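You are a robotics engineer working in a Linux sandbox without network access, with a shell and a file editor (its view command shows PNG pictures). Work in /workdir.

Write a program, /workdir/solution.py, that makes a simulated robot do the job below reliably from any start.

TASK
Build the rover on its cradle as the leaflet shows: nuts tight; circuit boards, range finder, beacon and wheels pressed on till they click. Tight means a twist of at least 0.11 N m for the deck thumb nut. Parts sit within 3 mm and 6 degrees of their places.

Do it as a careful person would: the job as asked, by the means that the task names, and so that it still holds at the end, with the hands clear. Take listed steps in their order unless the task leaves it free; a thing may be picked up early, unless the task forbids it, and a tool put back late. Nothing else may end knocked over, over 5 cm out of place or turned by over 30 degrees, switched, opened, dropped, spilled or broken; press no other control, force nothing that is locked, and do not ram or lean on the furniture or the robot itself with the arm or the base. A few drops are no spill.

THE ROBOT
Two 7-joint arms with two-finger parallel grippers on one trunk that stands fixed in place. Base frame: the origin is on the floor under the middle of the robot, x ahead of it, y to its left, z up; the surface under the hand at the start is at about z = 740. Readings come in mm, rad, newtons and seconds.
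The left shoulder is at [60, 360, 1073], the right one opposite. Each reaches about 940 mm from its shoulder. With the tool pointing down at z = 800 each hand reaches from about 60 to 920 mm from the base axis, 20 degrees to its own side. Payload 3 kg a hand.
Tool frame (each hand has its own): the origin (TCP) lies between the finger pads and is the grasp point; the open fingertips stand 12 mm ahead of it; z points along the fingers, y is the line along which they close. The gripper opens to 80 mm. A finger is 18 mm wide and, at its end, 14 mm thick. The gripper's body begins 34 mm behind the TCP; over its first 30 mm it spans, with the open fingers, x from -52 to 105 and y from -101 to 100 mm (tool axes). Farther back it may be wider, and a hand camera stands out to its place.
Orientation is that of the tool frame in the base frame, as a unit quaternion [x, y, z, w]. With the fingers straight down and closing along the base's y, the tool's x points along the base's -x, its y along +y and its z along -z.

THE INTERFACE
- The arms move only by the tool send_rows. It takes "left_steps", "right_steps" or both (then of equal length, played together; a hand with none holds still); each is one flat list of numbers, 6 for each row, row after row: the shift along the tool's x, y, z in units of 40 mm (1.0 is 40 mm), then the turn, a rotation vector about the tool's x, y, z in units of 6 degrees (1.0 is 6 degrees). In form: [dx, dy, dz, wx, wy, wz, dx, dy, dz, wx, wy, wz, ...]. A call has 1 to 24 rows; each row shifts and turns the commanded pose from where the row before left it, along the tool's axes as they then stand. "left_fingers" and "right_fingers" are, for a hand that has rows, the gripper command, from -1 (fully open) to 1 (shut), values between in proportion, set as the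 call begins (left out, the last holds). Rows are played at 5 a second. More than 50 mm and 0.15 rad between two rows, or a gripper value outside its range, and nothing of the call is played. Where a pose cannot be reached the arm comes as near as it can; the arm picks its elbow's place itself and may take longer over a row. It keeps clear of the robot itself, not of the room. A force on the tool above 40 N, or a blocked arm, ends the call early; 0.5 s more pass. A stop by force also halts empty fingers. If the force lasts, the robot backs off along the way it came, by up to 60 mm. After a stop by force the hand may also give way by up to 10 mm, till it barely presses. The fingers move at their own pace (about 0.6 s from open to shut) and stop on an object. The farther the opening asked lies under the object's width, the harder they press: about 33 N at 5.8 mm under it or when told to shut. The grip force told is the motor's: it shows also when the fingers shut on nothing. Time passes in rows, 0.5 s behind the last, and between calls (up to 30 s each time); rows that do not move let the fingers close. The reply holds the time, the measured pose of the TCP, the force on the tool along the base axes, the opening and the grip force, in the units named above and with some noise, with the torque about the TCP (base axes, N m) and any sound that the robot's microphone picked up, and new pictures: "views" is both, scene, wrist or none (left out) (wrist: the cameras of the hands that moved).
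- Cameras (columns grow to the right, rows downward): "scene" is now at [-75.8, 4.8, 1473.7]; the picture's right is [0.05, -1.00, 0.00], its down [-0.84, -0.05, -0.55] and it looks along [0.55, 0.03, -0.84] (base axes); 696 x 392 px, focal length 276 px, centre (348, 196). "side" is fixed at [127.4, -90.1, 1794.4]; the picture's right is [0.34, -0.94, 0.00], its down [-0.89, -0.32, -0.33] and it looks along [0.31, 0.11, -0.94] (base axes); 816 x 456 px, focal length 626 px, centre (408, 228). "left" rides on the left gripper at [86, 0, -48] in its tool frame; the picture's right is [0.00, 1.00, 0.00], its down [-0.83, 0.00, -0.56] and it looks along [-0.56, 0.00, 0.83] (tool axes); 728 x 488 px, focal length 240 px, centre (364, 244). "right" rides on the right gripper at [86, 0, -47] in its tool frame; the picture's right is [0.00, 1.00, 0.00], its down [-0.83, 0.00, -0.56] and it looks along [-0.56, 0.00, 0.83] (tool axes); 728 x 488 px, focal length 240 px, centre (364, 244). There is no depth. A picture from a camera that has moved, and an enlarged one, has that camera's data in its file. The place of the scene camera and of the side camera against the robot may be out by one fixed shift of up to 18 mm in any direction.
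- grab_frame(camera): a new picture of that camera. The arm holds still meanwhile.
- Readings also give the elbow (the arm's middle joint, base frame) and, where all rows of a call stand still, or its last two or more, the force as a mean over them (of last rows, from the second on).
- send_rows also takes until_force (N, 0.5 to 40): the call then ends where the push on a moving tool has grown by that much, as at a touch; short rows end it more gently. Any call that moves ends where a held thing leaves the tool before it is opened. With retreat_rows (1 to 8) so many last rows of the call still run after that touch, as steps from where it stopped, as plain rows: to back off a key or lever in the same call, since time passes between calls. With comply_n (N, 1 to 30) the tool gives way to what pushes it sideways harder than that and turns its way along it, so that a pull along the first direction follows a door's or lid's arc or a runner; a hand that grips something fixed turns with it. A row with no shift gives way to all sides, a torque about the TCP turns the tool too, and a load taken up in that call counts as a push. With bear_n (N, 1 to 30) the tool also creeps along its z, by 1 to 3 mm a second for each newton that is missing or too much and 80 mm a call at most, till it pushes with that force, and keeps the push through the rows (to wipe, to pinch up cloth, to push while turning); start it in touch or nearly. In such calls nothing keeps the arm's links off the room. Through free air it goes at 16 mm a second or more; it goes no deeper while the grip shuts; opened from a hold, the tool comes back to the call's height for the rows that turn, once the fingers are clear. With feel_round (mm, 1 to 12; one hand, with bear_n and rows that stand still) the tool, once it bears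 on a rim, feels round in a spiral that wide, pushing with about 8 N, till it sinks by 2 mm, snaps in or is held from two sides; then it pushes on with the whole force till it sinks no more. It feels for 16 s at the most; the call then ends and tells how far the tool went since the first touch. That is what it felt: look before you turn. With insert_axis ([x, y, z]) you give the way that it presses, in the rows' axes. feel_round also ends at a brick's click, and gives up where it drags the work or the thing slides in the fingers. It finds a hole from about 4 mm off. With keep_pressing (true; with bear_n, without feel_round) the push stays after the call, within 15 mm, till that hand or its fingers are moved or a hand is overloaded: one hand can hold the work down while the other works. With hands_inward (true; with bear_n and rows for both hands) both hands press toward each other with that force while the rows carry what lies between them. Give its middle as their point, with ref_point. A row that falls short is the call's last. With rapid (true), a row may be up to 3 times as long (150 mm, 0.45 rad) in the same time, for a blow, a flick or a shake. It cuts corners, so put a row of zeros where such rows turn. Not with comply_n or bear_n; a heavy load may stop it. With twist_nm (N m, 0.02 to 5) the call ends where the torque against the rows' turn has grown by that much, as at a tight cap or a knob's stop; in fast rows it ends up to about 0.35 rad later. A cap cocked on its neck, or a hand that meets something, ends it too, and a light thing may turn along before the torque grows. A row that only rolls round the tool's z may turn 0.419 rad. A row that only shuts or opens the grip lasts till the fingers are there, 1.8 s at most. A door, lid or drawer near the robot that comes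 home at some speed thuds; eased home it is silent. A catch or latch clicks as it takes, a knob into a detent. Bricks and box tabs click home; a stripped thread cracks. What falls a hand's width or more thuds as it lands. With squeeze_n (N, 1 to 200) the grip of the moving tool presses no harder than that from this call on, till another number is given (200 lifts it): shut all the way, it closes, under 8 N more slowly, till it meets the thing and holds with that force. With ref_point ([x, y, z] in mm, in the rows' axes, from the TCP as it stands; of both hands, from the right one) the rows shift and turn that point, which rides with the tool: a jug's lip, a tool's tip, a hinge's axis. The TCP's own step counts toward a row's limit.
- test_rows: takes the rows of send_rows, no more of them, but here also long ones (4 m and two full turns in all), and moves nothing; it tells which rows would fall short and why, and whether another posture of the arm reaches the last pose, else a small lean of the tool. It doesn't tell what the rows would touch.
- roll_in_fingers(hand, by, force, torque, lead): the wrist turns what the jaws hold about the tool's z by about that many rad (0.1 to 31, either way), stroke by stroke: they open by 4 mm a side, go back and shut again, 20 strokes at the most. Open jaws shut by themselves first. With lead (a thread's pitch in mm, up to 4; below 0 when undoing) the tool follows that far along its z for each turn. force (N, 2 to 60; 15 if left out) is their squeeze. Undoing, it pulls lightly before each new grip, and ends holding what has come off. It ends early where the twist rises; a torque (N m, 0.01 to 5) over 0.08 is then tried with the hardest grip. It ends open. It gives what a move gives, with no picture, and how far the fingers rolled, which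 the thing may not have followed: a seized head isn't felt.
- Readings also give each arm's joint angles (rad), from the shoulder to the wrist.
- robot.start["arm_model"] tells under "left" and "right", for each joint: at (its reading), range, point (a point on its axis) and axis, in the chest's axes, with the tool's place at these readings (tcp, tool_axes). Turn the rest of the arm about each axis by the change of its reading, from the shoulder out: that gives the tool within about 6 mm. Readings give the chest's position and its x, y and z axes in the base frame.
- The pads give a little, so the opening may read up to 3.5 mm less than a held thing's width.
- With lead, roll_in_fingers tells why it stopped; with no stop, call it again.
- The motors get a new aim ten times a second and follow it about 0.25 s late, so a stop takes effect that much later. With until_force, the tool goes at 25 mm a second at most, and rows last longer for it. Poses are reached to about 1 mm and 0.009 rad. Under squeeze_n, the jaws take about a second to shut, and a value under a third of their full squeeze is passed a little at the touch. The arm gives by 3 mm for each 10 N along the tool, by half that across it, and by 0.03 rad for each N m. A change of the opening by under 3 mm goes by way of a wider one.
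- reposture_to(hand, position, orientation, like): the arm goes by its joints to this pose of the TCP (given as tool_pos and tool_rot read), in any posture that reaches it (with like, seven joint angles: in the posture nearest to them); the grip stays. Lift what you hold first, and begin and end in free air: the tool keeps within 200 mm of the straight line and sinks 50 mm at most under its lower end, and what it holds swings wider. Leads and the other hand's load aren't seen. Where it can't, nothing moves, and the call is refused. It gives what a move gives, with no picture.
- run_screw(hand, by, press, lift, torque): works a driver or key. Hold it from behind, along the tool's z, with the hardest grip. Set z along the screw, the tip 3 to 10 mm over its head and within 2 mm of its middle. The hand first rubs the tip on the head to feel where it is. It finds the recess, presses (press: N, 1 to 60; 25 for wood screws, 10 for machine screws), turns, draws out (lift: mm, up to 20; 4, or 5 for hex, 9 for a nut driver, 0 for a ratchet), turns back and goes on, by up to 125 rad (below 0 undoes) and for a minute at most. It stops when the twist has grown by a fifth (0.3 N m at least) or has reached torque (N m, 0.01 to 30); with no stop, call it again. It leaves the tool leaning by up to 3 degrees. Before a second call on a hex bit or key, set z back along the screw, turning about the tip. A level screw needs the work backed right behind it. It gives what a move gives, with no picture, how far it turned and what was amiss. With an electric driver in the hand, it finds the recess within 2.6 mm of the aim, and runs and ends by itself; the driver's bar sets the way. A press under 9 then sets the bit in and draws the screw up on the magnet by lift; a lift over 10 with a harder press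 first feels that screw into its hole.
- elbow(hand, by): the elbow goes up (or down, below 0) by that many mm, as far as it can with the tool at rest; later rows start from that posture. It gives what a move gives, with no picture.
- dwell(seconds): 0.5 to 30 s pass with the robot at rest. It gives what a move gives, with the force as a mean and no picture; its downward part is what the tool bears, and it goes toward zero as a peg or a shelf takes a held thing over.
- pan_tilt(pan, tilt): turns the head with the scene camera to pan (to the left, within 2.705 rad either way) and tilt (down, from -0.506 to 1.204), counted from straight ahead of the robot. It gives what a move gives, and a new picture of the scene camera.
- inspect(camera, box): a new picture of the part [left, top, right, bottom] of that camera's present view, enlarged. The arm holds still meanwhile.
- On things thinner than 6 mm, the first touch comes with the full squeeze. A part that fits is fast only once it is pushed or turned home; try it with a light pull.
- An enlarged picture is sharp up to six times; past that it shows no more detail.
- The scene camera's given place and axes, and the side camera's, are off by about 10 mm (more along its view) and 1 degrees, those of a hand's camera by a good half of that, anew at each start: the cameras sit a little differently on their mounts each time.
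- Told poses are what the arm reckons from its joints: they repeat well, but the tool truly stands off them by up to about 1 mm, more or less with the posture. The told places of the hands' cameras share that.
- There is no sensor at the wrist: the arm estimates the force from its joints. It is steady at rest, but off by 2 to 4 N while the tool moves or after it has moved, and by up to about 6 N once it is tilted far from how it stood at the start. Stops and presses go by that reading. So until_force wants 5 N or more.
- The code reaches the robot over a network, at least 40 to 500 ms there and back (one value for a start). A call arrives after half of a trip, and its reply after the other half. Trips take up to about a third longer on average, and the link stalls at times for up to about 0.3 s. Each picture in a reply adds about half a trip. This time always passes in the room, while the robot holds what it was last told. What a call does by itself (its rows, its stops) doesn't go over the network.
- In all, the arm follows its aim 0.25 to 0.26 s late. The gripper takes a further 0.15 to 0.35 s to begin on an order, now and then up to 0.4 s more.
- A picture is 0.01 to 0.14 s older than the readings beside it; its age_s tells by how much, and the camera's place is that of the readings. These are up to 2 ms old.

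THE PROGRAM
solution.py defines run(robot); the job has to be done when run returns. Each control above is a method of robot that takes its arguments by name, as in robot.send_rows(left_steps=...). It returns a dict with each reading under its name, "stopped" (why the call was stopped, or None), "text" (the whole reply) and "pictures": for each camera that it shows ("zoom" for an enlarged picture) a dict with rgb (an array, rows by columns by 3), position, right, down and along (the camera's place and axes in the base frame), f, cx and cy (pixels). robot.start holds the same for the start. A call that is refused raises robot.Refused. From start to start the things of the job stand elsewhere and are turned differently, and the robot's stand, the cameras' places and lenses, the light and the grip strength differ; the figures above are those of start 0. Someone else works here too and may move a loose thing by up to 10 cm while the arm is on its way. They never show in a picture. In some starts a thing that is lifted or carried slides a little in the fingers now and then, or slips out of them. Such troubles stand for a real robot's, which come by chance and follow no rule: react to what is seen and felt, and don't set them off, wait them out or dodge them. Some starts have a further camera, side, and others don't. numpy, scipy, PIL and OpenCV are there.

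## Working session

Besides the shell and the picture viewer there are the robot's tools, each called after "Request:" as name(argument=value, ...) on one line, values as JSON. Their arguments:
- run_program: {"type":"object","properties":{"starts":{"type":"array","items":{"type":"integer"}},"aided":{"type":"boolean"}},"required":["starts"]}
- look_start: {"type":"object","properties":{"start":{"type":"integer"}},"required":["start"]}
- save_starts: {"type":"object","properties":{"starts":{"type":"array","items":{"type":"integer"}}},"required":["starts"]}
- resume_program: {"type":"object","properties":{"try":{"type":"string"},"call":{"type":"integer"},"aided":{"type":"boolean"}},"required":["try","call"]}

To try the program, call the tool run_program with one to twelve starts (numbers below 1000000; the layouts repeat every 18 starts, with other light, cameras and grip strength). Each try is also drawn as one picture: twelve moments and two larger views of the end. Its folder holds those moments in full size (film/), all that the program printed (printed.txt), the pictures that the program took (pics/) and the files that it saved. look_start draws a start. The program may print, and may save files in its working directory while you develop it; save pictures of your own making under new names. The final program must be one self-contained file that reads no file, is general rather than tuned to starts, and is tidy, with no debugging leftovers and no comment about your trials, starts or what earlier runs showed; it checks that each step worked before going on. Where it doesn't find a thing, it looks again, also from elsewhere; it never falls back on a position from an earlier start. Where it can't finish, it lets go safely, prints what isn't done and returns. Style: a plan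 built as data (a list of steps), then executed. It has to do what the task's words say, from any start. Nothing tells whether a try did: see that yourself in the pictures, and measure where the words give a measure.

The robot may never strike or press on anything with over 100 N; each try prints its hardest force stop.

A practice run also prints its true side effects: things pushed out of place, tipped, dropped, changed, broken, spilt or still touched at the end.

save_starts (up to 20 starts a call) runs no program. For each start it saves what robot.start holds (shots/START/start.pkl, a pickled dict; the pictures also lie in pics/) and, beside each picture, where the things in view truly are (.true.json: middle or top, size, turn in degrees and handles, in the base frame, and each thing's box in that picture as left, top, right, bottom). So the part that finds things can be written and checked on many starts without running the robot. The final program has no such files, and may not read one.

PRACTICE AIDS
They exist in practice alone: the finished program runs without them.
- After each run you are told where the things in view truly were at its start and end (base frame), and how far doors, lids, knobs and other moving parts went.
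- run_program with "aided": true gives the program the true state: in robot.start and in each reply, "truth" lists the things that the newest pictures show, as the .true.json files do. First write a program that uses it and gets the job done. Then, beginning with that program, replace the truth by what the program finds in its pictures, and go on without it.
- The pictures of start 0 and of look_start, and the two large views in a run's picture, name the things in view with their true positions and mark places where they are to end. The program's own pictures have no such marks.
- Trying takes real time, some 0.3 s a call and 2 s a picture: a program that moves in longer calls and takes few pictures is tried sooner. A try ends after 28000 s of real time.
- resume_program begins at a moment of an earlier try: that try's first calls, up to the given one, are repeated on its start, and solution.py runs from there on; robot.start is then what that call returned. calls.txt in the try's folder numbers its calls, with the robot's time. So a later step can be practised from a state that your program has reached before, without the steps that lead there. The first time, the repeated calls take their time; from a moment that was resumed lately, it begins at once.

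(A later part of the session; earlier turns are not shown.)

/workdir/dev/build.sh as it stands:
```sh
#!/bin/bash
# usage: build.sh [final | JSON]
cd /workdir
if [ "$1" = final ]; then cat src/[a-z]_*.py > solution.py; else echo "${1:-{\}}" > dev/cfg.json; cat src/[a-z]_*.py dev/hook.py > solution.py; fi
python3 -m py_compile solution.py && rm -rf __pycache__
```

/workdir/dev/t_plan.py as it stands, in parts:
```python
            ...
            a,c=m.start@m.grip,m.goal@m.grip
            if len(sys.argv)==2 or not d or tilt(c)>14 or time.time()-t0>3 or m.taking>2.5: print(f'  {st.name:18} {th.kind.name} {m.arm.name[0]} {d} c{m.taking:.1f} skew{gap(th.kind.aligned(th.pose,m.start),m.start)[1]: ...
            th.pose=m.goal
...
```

```bash
cd /workdir; cat src/d_find.py src/c_parts.py
```

```text
# ----------------------------------------------------------------------------
# Finding things
# ----------------------------------------------------------------------------

UPRIGHT, HALF_TURN, UPSIDE_DOWN = np.eye(4), turn(Z, 180), turn(X, 180)
ANY, HALF, ONE = range(0, 360, 15), range(0, 180, 15), [0]
LEAST_MERIT = 0.22


class Kind:
    """A sort of part.

    lies: the ways it may rest, each with the headings to try. twin: a turn that is easily mistaken, and mark: points
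    that are darker than their twins. holds: where it may be gripped, as (frame with the fingers closing along y and
    coming down its z, width, how far the TCP may stay above it). spins: the turns that leave it the same. slack: tilts
    from which it rocks back into a lie when it is let go.
    """

    def __init__(self, name, count, shape, colour, lies, holds=(), spins=(UPRIGHT,), twin=None, mark=None, slack=(), least_merit=LEAST_MERIT):
        self.name, self.count, self.shape, self.colour = name, count, shape, MATERIALS.index(colour)
        self.holds, self.spins, self.twin, self.mark = holds, np.array(spins), twin, mark
        self.slack, self.least_merit = slack, least_merit
        self.lies = [[self.resting(turn(Z, yaw) @ lie) for yaw in yaws] for lie, yaws in lies]
        telling = np.vstack([rings.reshape(-1, 3) for material, rings in shape.solids if material == colour])
        self.spot_centre = (telling.min(0) + telling.max(0)) / 2
        self.spot_radius = np.prod(np.sort(np.ptp(telling, axis=0))[1:]) ** 0.5 / 2
        self.round, self.skin = len(spins) > 2, shape.skin(6.0)

    def resting(self, lie):
        return shift(z=-moved(lie, self.shape.corners)[:, 2].min()) @ lie

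    def same_way_up(self, pose, model):
        """From -1 to 1: how nearly the two placings have the same side up."""
        return ((model @ self.spins)[:, 2, :3] @ pose[2, :3]).max().round(1)

    def aligned(self, pose, model):
        """The same placing, spun to be most like the model pose."""
        poses = pose @ self.spins
        pose = poses[(poses[:, :3, :3] * model[:3, :3]).sum((1, 2)).argmax()]
        if self.round:
            pose = pose @ turn(Z, np.degrees(twist_between(pose, model)[3:] @ pose[:3, 2]))
        return pose


ROUND = [turn(Z, yaw) for yaw in ANY]
ACROSS = turn(Z, 90)
FRAME = Kind("chassis", 1, CHASSIS, "black", [(UPRIGHT, range(-30, 31, 10))])
KINDS = {kind.name: kind for kind in (
    Kind("deck", 1, DECK, "orange", [(UPRIGHT, range(0, 180, 10))], twin=HALF_TURN,
         holds=[(shift(z=8), 36, [8.6]), (shift(z=8) @ ACROSS, 48, [8.6])]),
    Kind("wheel", 2, WHEEL, "black", [(turn(Y, -90), HALF), (UPRIGHT, ONE)], spins=ROUND,
         holds=[(shift(z=z) @ turn(Y, 90), 59, [3]) for z in (4, -4)]),
    Kind("shield", 1, SHIELD, "red", [(UPRIGHT, ANY)], holds=[(shift(z=12), 54, [7.6, 10.5, 12.5]), (shift(z=7) @ ACROSS, 62, [7.5, 10])]),
    Kind("battery", 1, BATTERY, "blue", [(UPRIGHT, HALF)], twin=HALF_TURN,
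         mark=np.insert(lattice(np.arange(4, 8.1), np.arange(-14, 14.1, 0.5)), 2, 19, axis=2),
         holds=[(shift(z=12) @ ACROSS, 38, [8.5, 11]), (shift(z=12), 70, [8.5, 11])]),
    Kind("controller", 1, CONTROLLER, "blue", [(UPRIGHT, ANY)], twin=HALF_TURN,
         holds=[(shift(-3, 0, 6), 56, [8.2, 10.5]), (shift(z=6) @ ACROSS, 70, [8.2, 10.5])]),
    Kind("motor", 2, MOTOR, "yellow", [(turn(X, roll), ANY) for roll in (0, 90, 180)],
         holds=[(side @ shift(5, 0, 2), 19, [8.4, 11]) for side in (UPRIGHT, UPSIDE_DOWN)]
         + [(side @ ACROSS, 63.6, [6, 8.6]) for side in (UPRIGHT, UPSIDE_DOWN)], slack=[turn(X, 15 * s) for s in SIDES]),
    Kind("beacon", 1, BEACON, "green", [(UPRIGHT, ONE), (turn(Y, 93), ANY)], spins=ROUND, holds=[(shift(z=10), 22, [8, 11])]),
    Kind("finder", 1, FINDER, "blue", [(turn(Y, pitch), ANY) for pitch in (0, 90, -85)],
         holds=[(shift(-1.5, 0, 29) @ ACROSS, 19, [2, 8]), (shift(6, 0, 26), 48, [3, 9, 16]), (shift(-5, 0, 29), 42, [8, 12, 14])]),
    Kind("nut", 4, NUT, "black", [(UPRIGHT, ONE), (UPSIDE_DOWN, ONE), (turn(Y, 90), range(0, 360, 30))], spins=ROUND,
         holds=[(shift(z=7.5), 19, [7.5, 10.5, 12.5]), (shift(z=7.5) @ UPSIDE_DOWN, 19, [8.7, 10.5, 12]),
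                (shift(z=6) @ turn(X, 90), 12, [6, 9])], slack=[turn(Y, 18)], least_merit=0.35),
    Kind("spacer", 4, SPACER, "white", [(UPRIGHT, ONE), (turn(Y, 90), HALF)], spins=ROUND + [UPSIDE_DOWN @ spin for spin in ROUND],
         holds=[(UPRIGHT, 12, [11, 8.6, 13, 17]), (turn(X, 90), 22, [8.6])], least_merit=0.33))}


def stencil(view, shape, pose, pixels):
    """Weights by pixel and material that reward the shape's colours inside its outline and punish them round it."""
    material = shape.looks(view.cast(shape, pose, pixels.reshape(-1, 2))[1], pose).reshape(pixels.shape[:2])
    inside = material[..., None] == np.arange(len(MATERIALS))
    areas = inside.sum((0, 1))
    shares = np.sqrt(areas) / max(np.sqrt(areas).sum(), 1)
    ring = cv2.dilate((material >= 0).astype(np.uint8), np.ones((5, 5), np.uint8)) & (material < 0)
    return (inside * shares / areas.clip(1) - ring[..., None] * shares / max(ring.sum(), 1)).astype(np.float32)


def evidence(view, pixels, covered):
    """Above zero where the pixels look like each material; zero where nothing can be told."""
    known = view.inside(pixels) & (sample(covered, pixels) == 0)
    return (view.likeness(pixels) - 0.4).astype(np.float32) * known[..., None]


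def patch(view, shape, pose, rim=0):
    """A square lattice of pixels that takes in the shape."""
    steps = np.arange(-14 - rim, 15 + rim) * shape.radius / view.pixel_size(moved(pose, shape.middle)) / 12
    return view.project(moved(pose, shape.middle)) + lattice(steps, steps)


def colour_match(view, shape, pose, covered):
    pixels = patch(view, shape, pose)
    return (stencil(view, shape, pose, pixels) * evidence(view, pixels, covered)).sum()


def rated(view, shape, fitted, covered):
    """A fit's merit, by its edges and its colours, and its pose."""
    pose, support = fitted
    return support * colour_match(view, shape, pose, covered).clip(0) ** 0.5, pose


def spots(view, kind, ground, covered):
    """The pixels at which the kind's colour gathers in a spot of its size; ground is an even lattice of points."""
    pixels = view.project(ground)
    seen = view.inside(pixels)
    if not seen.any():
        return []
    window = np.ix_(seen.any(1), seen.any(0))
    pixels, blur = pixels[window], 0.6 * kind.spot_radius / np.linalg.norm(ground[0, 1] - ground[0, 0])
    colour = view.likeness(pixels, kind.colour) * seen[window] * (sample(covered, pixels) == 0)
    near, far = (cv2.GaussianBlur(colour, (0, 0), blur * k, borderType=cv2.BORDER_CONSTANT) for k in (1, 2))
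    height = near - far
    peaks = np.argwhere((height > 0.04) & (height == cv2.dilate(height, np.ones((int(blur) * 2 + 1,) * 2, np.uint8))))
    return [pixels[i, j] for i, j in sorted(peaks, key=lambda at: -height[tuple(at)])[:kind.count + 4]]


def slid(view, shape, pose, covered, steps=8):
    """The pose shifted level to where the colours suit it best, with that score."""
    pixels = patch(view, shape, pose, steps)
    weights, seen = stencil(view, shape, pose, pixels[steps:-steps, steps:-steps]), evidence(view, pixels, covered)
    scores = sum(cv2.matchTemplate(seen[..., m], weights[..., m], cv2.TM_CCORR) for m in {0, *weights.nonzero()[2]})
    i, j = np.unravel_index(scores.argmax(), scores.shape)
    here, there = view.at_height(pixels[[steps + 14, i + 14], [steps + 14, j + 14]], moved(pose, shape.middle)[2])
    return scores[i, j], shift(*(there - here)) @ pose


def search(view, kind, ground, floor, leeway):
    """Where things of a kind are in the view, as a list of (merit, pose).

    floor gives the height of the surface under a point, and leeway how far a pose may stray from lying flat on it.
    """
    covered, shape, found = view.covered(), kind.shape, []
    for pixel in spots(view, kind, ground, covered):
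        options = []
        for lies in kind.lies:
            scored = []
            for lie in lies:
                spot = moved(lie, kind.spot_centre)
                level = floor(view.at_height(pixel, floor(ground.mean((0, 1))) + spot[2]))
                scored.append(slid(view, shape, shift(*(view.at_height(pixel, level + spot[2]) - spot)) @ lie, covered))
            options += sorted(scored, key=lambda option: -option[0])[:2]
        least = max(0.1, 0.7 * max(score for score, _ in options))
        poses = [pose for score, pose in options if score > least]
        fits = [rated(view, shape, fit([(view, shape)], pose, leeway(shape, pose), 2 + shape.radius / 10), covered)
                for pose in poses + [pose @ kind.twin for pose in poses[:1] if kind.twin is not None]]
        if fits:
            merit, pose = max(fits, key=lambda option: option[0])
            if kind.mark is not None:
                pose = min(pose, pose @ kind.twin, key=lambda way: sample(view.tones, view.project(moved(way, kind.mark))).mean())
            found.append((merit, pose))
    return found


def facing(wheel, outward):
    """A wheel's pose with its z, which runs to the side with the spokes, roughly along the outward direction."""
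    return max(wheel, wheel @ UPSIDE_DOWN, key=lambda pose: pose[:3, 2] @ outward)


def wrong_way_round(view, wheel):
    """Whether the view shows a plain disc on the side where the wheel should have spokes, or spokes on the other."""
    eye, angles = unit(moved(inverse(wheel), view.camera[:3, 3])), np.radians(range(0, 360, 3))
    rays = np.c_[np.cos(angles), np.sin(angles)][:, None] * np.arange(10, 19)[:, None]
    pixels = view.project(moved(wheel, np.insert(rays, 2, 8.5 * np.sign(eye[2]), axis=2)))
    seen = view.inside(pixels) & (sample(view.covered(), pixels) == 0)
    ring = np.where(seen, sample(view.tones, pixels).mean(2), np.nan).mean(1)
    ripple = np.abs(np.roll(ring, 2) + np.roll(ring, -2) - 2 * ring)
    return abs(eye[2]) > 0.3 and np.isnan(ripple).mean() < 0.4 and (np.nanmean(ripple) > 0.028) != (eye[2] > 0)


def settled(kind, pose):
    """The pose without a tilt that is too slight to be real; a round part is spun to have its y axis level."""
    if tilt(pose) < (5 if kind.round else 2):
        axis = Z * np.sign(pose[2, 2])
        across = unit(np.cross(axis, pose[:3, 0]))
    elif kind.round:
        axis = pose[:3, 2]
        across = unit(np.cross(Z, axis))
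    else:
        return pose
    return frame(pose[:3, 3], np.c_[np.cross(across, axis), across, axis])


class Thing:
    """A part at its latest known pose."""

    def __init__(self, kind, pose):
        self.kind, self.shape, self.pose = kind, kind.shape, pose

    @property
    def centre(self):
        return moved(self.pose, self.shape.middle)

    @property
    def corners(self):
        return moved(self.pose, self.shape.corners)


class Scene:
    """The bench, the rover's parts by name, and the loose parts, as far as they are known."""

    def __init__(self, chassis):
        self.bench, self.leaflet = chassis, chassis @ shift(305, -15, MAT_TOP)
        self.rover, self.loose = {"chassis": Thing(FRAME, chassis)}, []

    def ground(self, step=2.0, near=None, within=0.0):
        """A lattice of points just over the table: all of it, or round a point."""
        low, high = np.array([(-255.0, -680.0), (200.0, 630.0)])
        if near is not None:
            low, high = np.clip(moved(inverse(self.bench), near)[:2] + [[-within], [within]], low, high)
        xs, ys = (np.arange(a, b + 2 * step, step) for a, b in zip(low, high))
        return moved(self.bench, np.insert(lattice(xs, ys), 2, BOARD_TOP + 10, axis=2))

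    def past_board(self, point):
        """How far the point lies outside the board's outline (below zero: inside)."""
        return (np.abs(moved(inverse(self.bench), point)[..., :2] + (40, 0)) - (160, 340)).max(-1)

    def teetering(self, thing):
        """Whether the thing stands on a thin pin at the very edge of the board."""
        return thing.shape is BEACON and thing.pose[2, 2] > 0.9 and abs(self.past_board(thing.pose[:3, 3])) < 8

    def floor(self, point):
        return self.bench[2, 3] + (BOARD_TOP if self.past_board(point) < 0 else MAT_TOP)

    def leeway(self, shape, pose):
        """Small parts lie flat, unless at the board's edge; large ones may lean on anything."""
        flat = shape.radius < 25 and abs(self.past_board(moved(pose, shape.middle))) > 14
        return doubt(6, 0.7, 3, 10) if flat else doubt(6, 4, 8, 10)

    def settle(self, thing):
        """Corrects a loose thing's pose for what must be so: it lies on the table, neither in it nor just over it."""
        thing.pose = settled(thing.kind, thing.pose)
        points = moved(thing.pose, thing.kind.skin)
        drop = (points[:, 2] - self.bench[2, 3] - np.where(self.past_board(points) < -3, BOARD_TOP, MAT_TOP)).min()
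        if drop < 2.5:
            thing.pose = shift(z=-max(drop, -4)) @ thing.pose

    def standing(self, without=()):
        """What stands about, as (shape, pose)."""
        return [(CLOTHS, self.bench), (LEAFLET, self.leaflet)] + [
            (thing.shape, thing.pose) for thing in [*self.rover.values(), *self.loose] if thing not in without]

    def spot(self, views, kind, ground, without=()):
        """The likely things of a kind in the views, other than the known ones, best first, as (merit, pose)."""
        found, new = [], []
        for view in views:
            view.hiders = view.hand + self.standing(without) + [(LABEL, self.bench)] * (kind.colour == WHITE)
            found += search(view, kind, ground, self.floor, self.leeway)
        for merit, pose in sorted(found, key=lambda option: -option[0]):
            centre = moved(pose, kind.shape.middle)
            if merit > kind.least_merit and moved(inverse(self.bench), centre)[0] > -240 and all(
                    np.linalg.norm(centre - moved(other, kind.shape.middle)) > 0.8 * kind.shape.radius for _, other in new):
                new.append((merit, pose))
        return new

    def refit(self, views, thing, covariance, reach, expected=None):
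        """Draws a thing's pose to the views, and gives the share of its edges that they bear out."""
        for view in views:
            view.hiders = view.hand + self.standing([thing])
        thing.pose, support = best_fit([(view, thing.shape) for view in views], thing.pose, covariance, reach, expected)
        return support

    def refit_rover(self, views, covariance, reach, least=0.25):
        """Draws the rover to the views as one piece, if they bear out that least share of its edges; tells whether they do."""
        parts, old = list(self.rover.values()), self.rover["chassis"].pose
        whole = Shape([solid for part in parts for solid in placed(inverse(old) @ part.pose, part.shape.solids)])
        for view in views:
            view.hiders = view.hand + self.standing(parts)
        new, support = (best_fit if reach > 5 else fit)([(view, whole) for view in views], old, covariance, reach, self.bench)
        if support > least:
            for part in parts:
                part.pose = new @ inverse(old) @ part.pose
            self.bench = shift(z=0.7 * (self.bench - new)[2, 3]) @ settled(FRAME, new)
        return support > least


# ----------------------------------------------------------------------------
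# The kit and the hand. Parts are drawn as they stand in the finished rover:
# x to its rear, z up, the origin in the middle of the underside.
# ----------------------------------------------------------------------------

SIDES = (1, -1)
POSTS = [(76, 40), (76, -40), (-76, 40), (-76, -40)]


def pocket(x, y, height):
    """The four chamfered walls of a pocket on the chassis."""
    (x0, x1), (y0, y1) = sorted(x), sorted(y)

    def ring(inset):
        return np.array([(x0 + inset, y0 + inset), (x1 - inset, y0 + inset),
                         (x1 - inset, y1 - inset), (x0 + inset, y1 - inset)])

    return [loft("black", [([ring(0)[k - 1], ring(0)[k], ring(wall)[k], ring(wall)[k - 1]], z)
                           for wall, z in ((3, 0), (3, height - 2.5), (1.9, height))], 2) for k in range(4)]


def can(material, x, radius, half_width):
    """A length of the motor's round body with its two flats."""
    arc = np.linspace(-1, 1, 7) * np.arcsin(half_width / radius)
    outline = radius * np.array([(np.cos(t), np.sin(t)) for t in np.r_[arc + np.pi / 2, arc - np.pi / 2]])
    return loft(material, [(outline, end) for end in x], 0)


CHASSIS = Shape(
    [block("black", (-88, 88), (-53, 53), (-3.6, 0), radius=6.5)]
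    + pocket((-59.5, -14.5), (-38.5, 38.5), 6)
    + [wall for s in SIDES for wall in pocket((-5.5, 66.5), (27 * s, 53 * s), 7)]
    + [rod("metal", post, [(0, 2.4), (28.7, 2.4), (31, 1.5)], sides=12) for post in POSTS])

BATTERY = Shape([
    block("blue", (-19, 19), (-35, 35), (0, 19), radius=4, bevel=2),
    block("white", (-13, 13), (-28, 28), (18.9, 19.05))])

MOTOR = Shape([
    block("yellow", (-4.5, 32), (-9.5, 9.5), (-11, 11), radius=1, bevel=0.9),
    can("yellow", (-12.5, -4), 11, 7.85), can("metal", (-27.6, -12.5), 10.5, 7.5), can("black", (-31.6, -27.6), 10.5, 7.5),
    rod("white", (0, 20.5), [(9.5, 3.5), (15.5, 3.5)], axis=1, sides=16),
    rod("white", (0, 20.5), [(15.5, 2.7), (22.7, 2.7), (23.5, 2)], axis=1, sides=16)])

SPACER = Shape([
    rod("white", (0, 0), [(-11, 6), (11, 6)]),
    rod("hole", (0, 0), [(-11.03, 3.5), (11.03, 3.5)], sides=16)])

DECK = Shape(
    [block("orange", (-88, 88), (-53, 53), (0, 3), radius=6.3),
     block("black", (-24, 24), (-18, 18), (3, 13)),
     rod("black", (66, 0), [(3, 8), (11, 8)]),
     block("black", (-74, -58), (-8, 8), (3, 11))]
    + [rod("hole", post, [(2.9, 2.75), (3.02, 2.75)], sides=12) for post in POSTS])

NUT = Shape([
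    rod("black", (0, 0), [(0, 6), (3, 6)]),
    rod("black", (0, 0), [(3, 9), (4, 9.7), (11, 9.7), (12, 9)]),
    rod("hole", (0, 0), [(-0.03, 2.8), (12.03, 2.8)], sides=16)])

CONTROLLER = Shape(
    [block("metal", (-35, 35), (-28, 28), (0, 7.6)),
     block("blue", (-34.2, 34.2), (-27, 27), (7.6, 9.3)),
     block("metal", (19.1, 35), (3.1, 14.8), (9.3, 16.7)),
     block("black", (21.5, 34.5), (-15.1, -7), (9.3, 16.8)),
     block("black", (-14, 9.8), (-8, 0), (9.3, 10.8))]
    + [block("black", (-25.9, 17.8), (22.2 * s, 26.6 * s), (9.3, 17.7)) for s in SIDES])

SHIELD = Shape(
    [block("red", (-31, 31), (-27, 27), (6, 7.6)),
     block("green", (-29.7, -22.3), (-15.4, 15.4), (7.6, 16.8))]
    + [block("black", (-21, 21), (22.1 * s, 26.9 * s), (7.6, 16)) for s in SIDES]
    + [block("black", (-9.5, 9.5), (5.5 * s, 12.5 * s), (7.6, 9.2)) for s in SIDES])

FINDER = Shape(
    [block("blue", (-4, 4), (-4, 4), (0, 7)),
     block("blue", (-8, 8), (-10.8, 10.8), (7, 11)),
     block("blue", (4, 8), (-24, 24), (11, 41), axis=0, radius=0.6, bevel=0.5),
     block("black", (1, 2.5), (-22.6, 22.6), (18.8, 39.3))]
    + [rod("metal", (13 * s, 29), [(-11, 8), (1, 8)], axis=0) for s in SIDES]
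    + [rod("black", (13 * s, 29), [(-11.05, 6.3), (-10, 6.3)], axis=0, sides=16) for s in SIDES])

BEACON = Shape([
    rod("black", (0, 0), [(0, 3), (8.2, 3)], sides=12),
    rod("black", (0, 0), [(8.2, 11), (13.7, 11)]),
    rod("green", (0, 0), [(13.7, 9.7)] + [(25.6 + 9.6 * np.sin(t), 9.8 * np.cos(t)) for t in np.radians(range(0, 81, 16))])])

WHEEL = Shape([
    rod("black", (0, 0), [(-9, 28.3), (-7.8, 29.6), (7.8, 29.6), (9, 28.3)], sides=32),
    rod("yellow", (0, 0), [(-9.05, 23), (9.05, 23)], sides=32)])

TABLE_HEIGHT, CRADLE_HEIGHT = 740.0, 32.0
BOARD_TOP, MAT_TOP = -28.0, -36.0
TABLE = Shape([
    block("wood", (-200, 120), (-340, 340), (MAT_TOP, BOARD_TOP), radius=8),
    block("mat", (-225, 320), (-690, 640), (MAT_TOP - 2, MAT_TOP))])
FIXTURES = Shape(placed(shift(z=BOARD_TOP), (
    [block("wood", (-161, -143), (35, 54), (0, 12)), rod("wood", (-152, -45), [(0, 9), (12, 9)], sides=12)]
    + [rod("wood", (-145, y), [(0, 2), (8, 2)], sides=8) for y in (162, 208, 254, 300)]
    + [block("wood", (x - 3, x + 3), (219, 305), (0, 10)) for x in (-40, 60)]
    + [block("wood", x, (53 * s, 57 * s), (0, 28)) for x in ((-35, -14), (4, 19)) for s in SIDES]
    + [block("wood", (-92, 92), (-42, 42), (0, 24.4))]
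    + [block("wood", (42, 78), (150 * s + 9.5 * t, 150 * s + 13.5 * t), (0, 9.4)) for s in SIDES for t in SIDES]
    + [block("wood", (60 + 18 * t, 60 + 24 * t), (137 * s, 163 * s), (0, 5)) for s in SIDES for t in SIDES])))
LABEL = Shape([block("white", (-195.5, -179), (-330, -256), (BOARD_TOP - 2, BOARD_TOP - 1))])
CLOTHS = Shape([
    rod("shade", centre, [(MAT_TOP, radius), (MAT_TOP + 25, radius - 10), (MAT_TOP + 50, radius - 45)], sides=12)
    for centre, radius in (((140, 500), 108), ((340, 490), 115), ((180, -465), 88), ((155, -590), 100))])
ROOM = Shape([
    block("shade", (540, 640), (-850, 800), (MAT_TOP, 900)), block("shade", (-400, 640), (-850, -675), (MAT_TOP, 900)),
    block("shade", (-240, 640), (640, 800), (MAT_TOP, 200)), block("wood", (-240, 640), (-850, 800), (-80, MAT_TOP))])
LEAFLET = Shape([loft("shade", [([(-x, -210), (x, -210), (x, 210), (-x, 210)], z) for x, z in ((151, 0), (1, 263))], 2)])


def finger_solids():
    pad = [(-4.7, -8.7), (9.2, -8.7), (11.4, -7.7), (12.4, -5.5), (12.4, 5.5), (11.4, 7.7), (9.2, 8.7), (-4.7, 8.7)]

    def section(half, y0, y1):
        return [(-half, y0), (half, y0), (half, y1), (-half, y1)]

    return [loft("black", [(pad, 0), (pad, 9.5)], 1),
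            loft("metal", [(pad, 9.5), (pad, 14.4)], 1),
            loft("metal", [(section(10.5, 17.8, 25.3), -22.5), (section(8.7, 8.1, 15.8), -4.7)], 2),
            block("metal", (-10.5, 10.5), (11.6, 25.3), (-40, -22.5))]


FINGER = Shape(finger_solids())
PALM = Shape([loft("white", [([(-x, -103), (x, -103), (x, 103), (-x, 103)], z) for x, z in ((32, -112), (21, -36))], 2)])
HAND = Shape(
    PALM.solids
    + [block("black", (-52, -28), (-17, 17), (-84, -45)),
       block("black", (20, 80), (-6, 6), (-98, -68)),
       block("white", (-35, 75), (-100, 100), (-150, -108)),
       rod("white", (0, 0), [(-270, 55), (-112, 50)], sides=8)]
    + placed(shift(90, 0, -66) @ turn(Y, -34), [block("black", (-16, 16), (-16, 16), (-15, 15))]))
MOUNT = frame((85.7, 0, -47.5), Rotation.from_euler("xyz", (-34.2, 0, 90), degrees=True).as_matrix())


def finger_poses(opening):
    return [turn(Z, angle) @ shift(y=opening / 2) for angle in (0, 180)]
```

```bash
cd /workdir; time timeout 550 python dev/t_rand.py 100 108 0.1 2>&1 | tail -30
```

```text
100 ok [ 630. -150.] picks 20 19s
101 FAIL [ 530. -150.] picks 19 140s 
   FAIL front right nut no grip is within reach at [ 71. -71. -18.] abs [ 601. -221.  758.] t90 z0 near [('wheel', 82)] picks []
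102 ok [580.   0.] picks 18 19s
103 ok [580.   0.] picks 25 41s 
   front right nut picks ['nut', 'nut', 'nut', 'nut', 'nut'] []
104 ok [ 630. -150.] picks 20 18s
105 ok [530. -50.] picks 22 33s
106 ok [ 580. -150.] picks 20 24s
107 ok [480. -50.] picks 20 30s
108 ok [ 480. -150.] picks 19 30s
real	6m0.374s
user	5m52.518s
sys	0m7.668s
```

```bash
cd /workdir; sed -i 's/m\.taking/m.start @ m.grip/' dev/t_plan.py; dev/build.sh '{}'; cat dev/cfg.json
```

```text
{}
```

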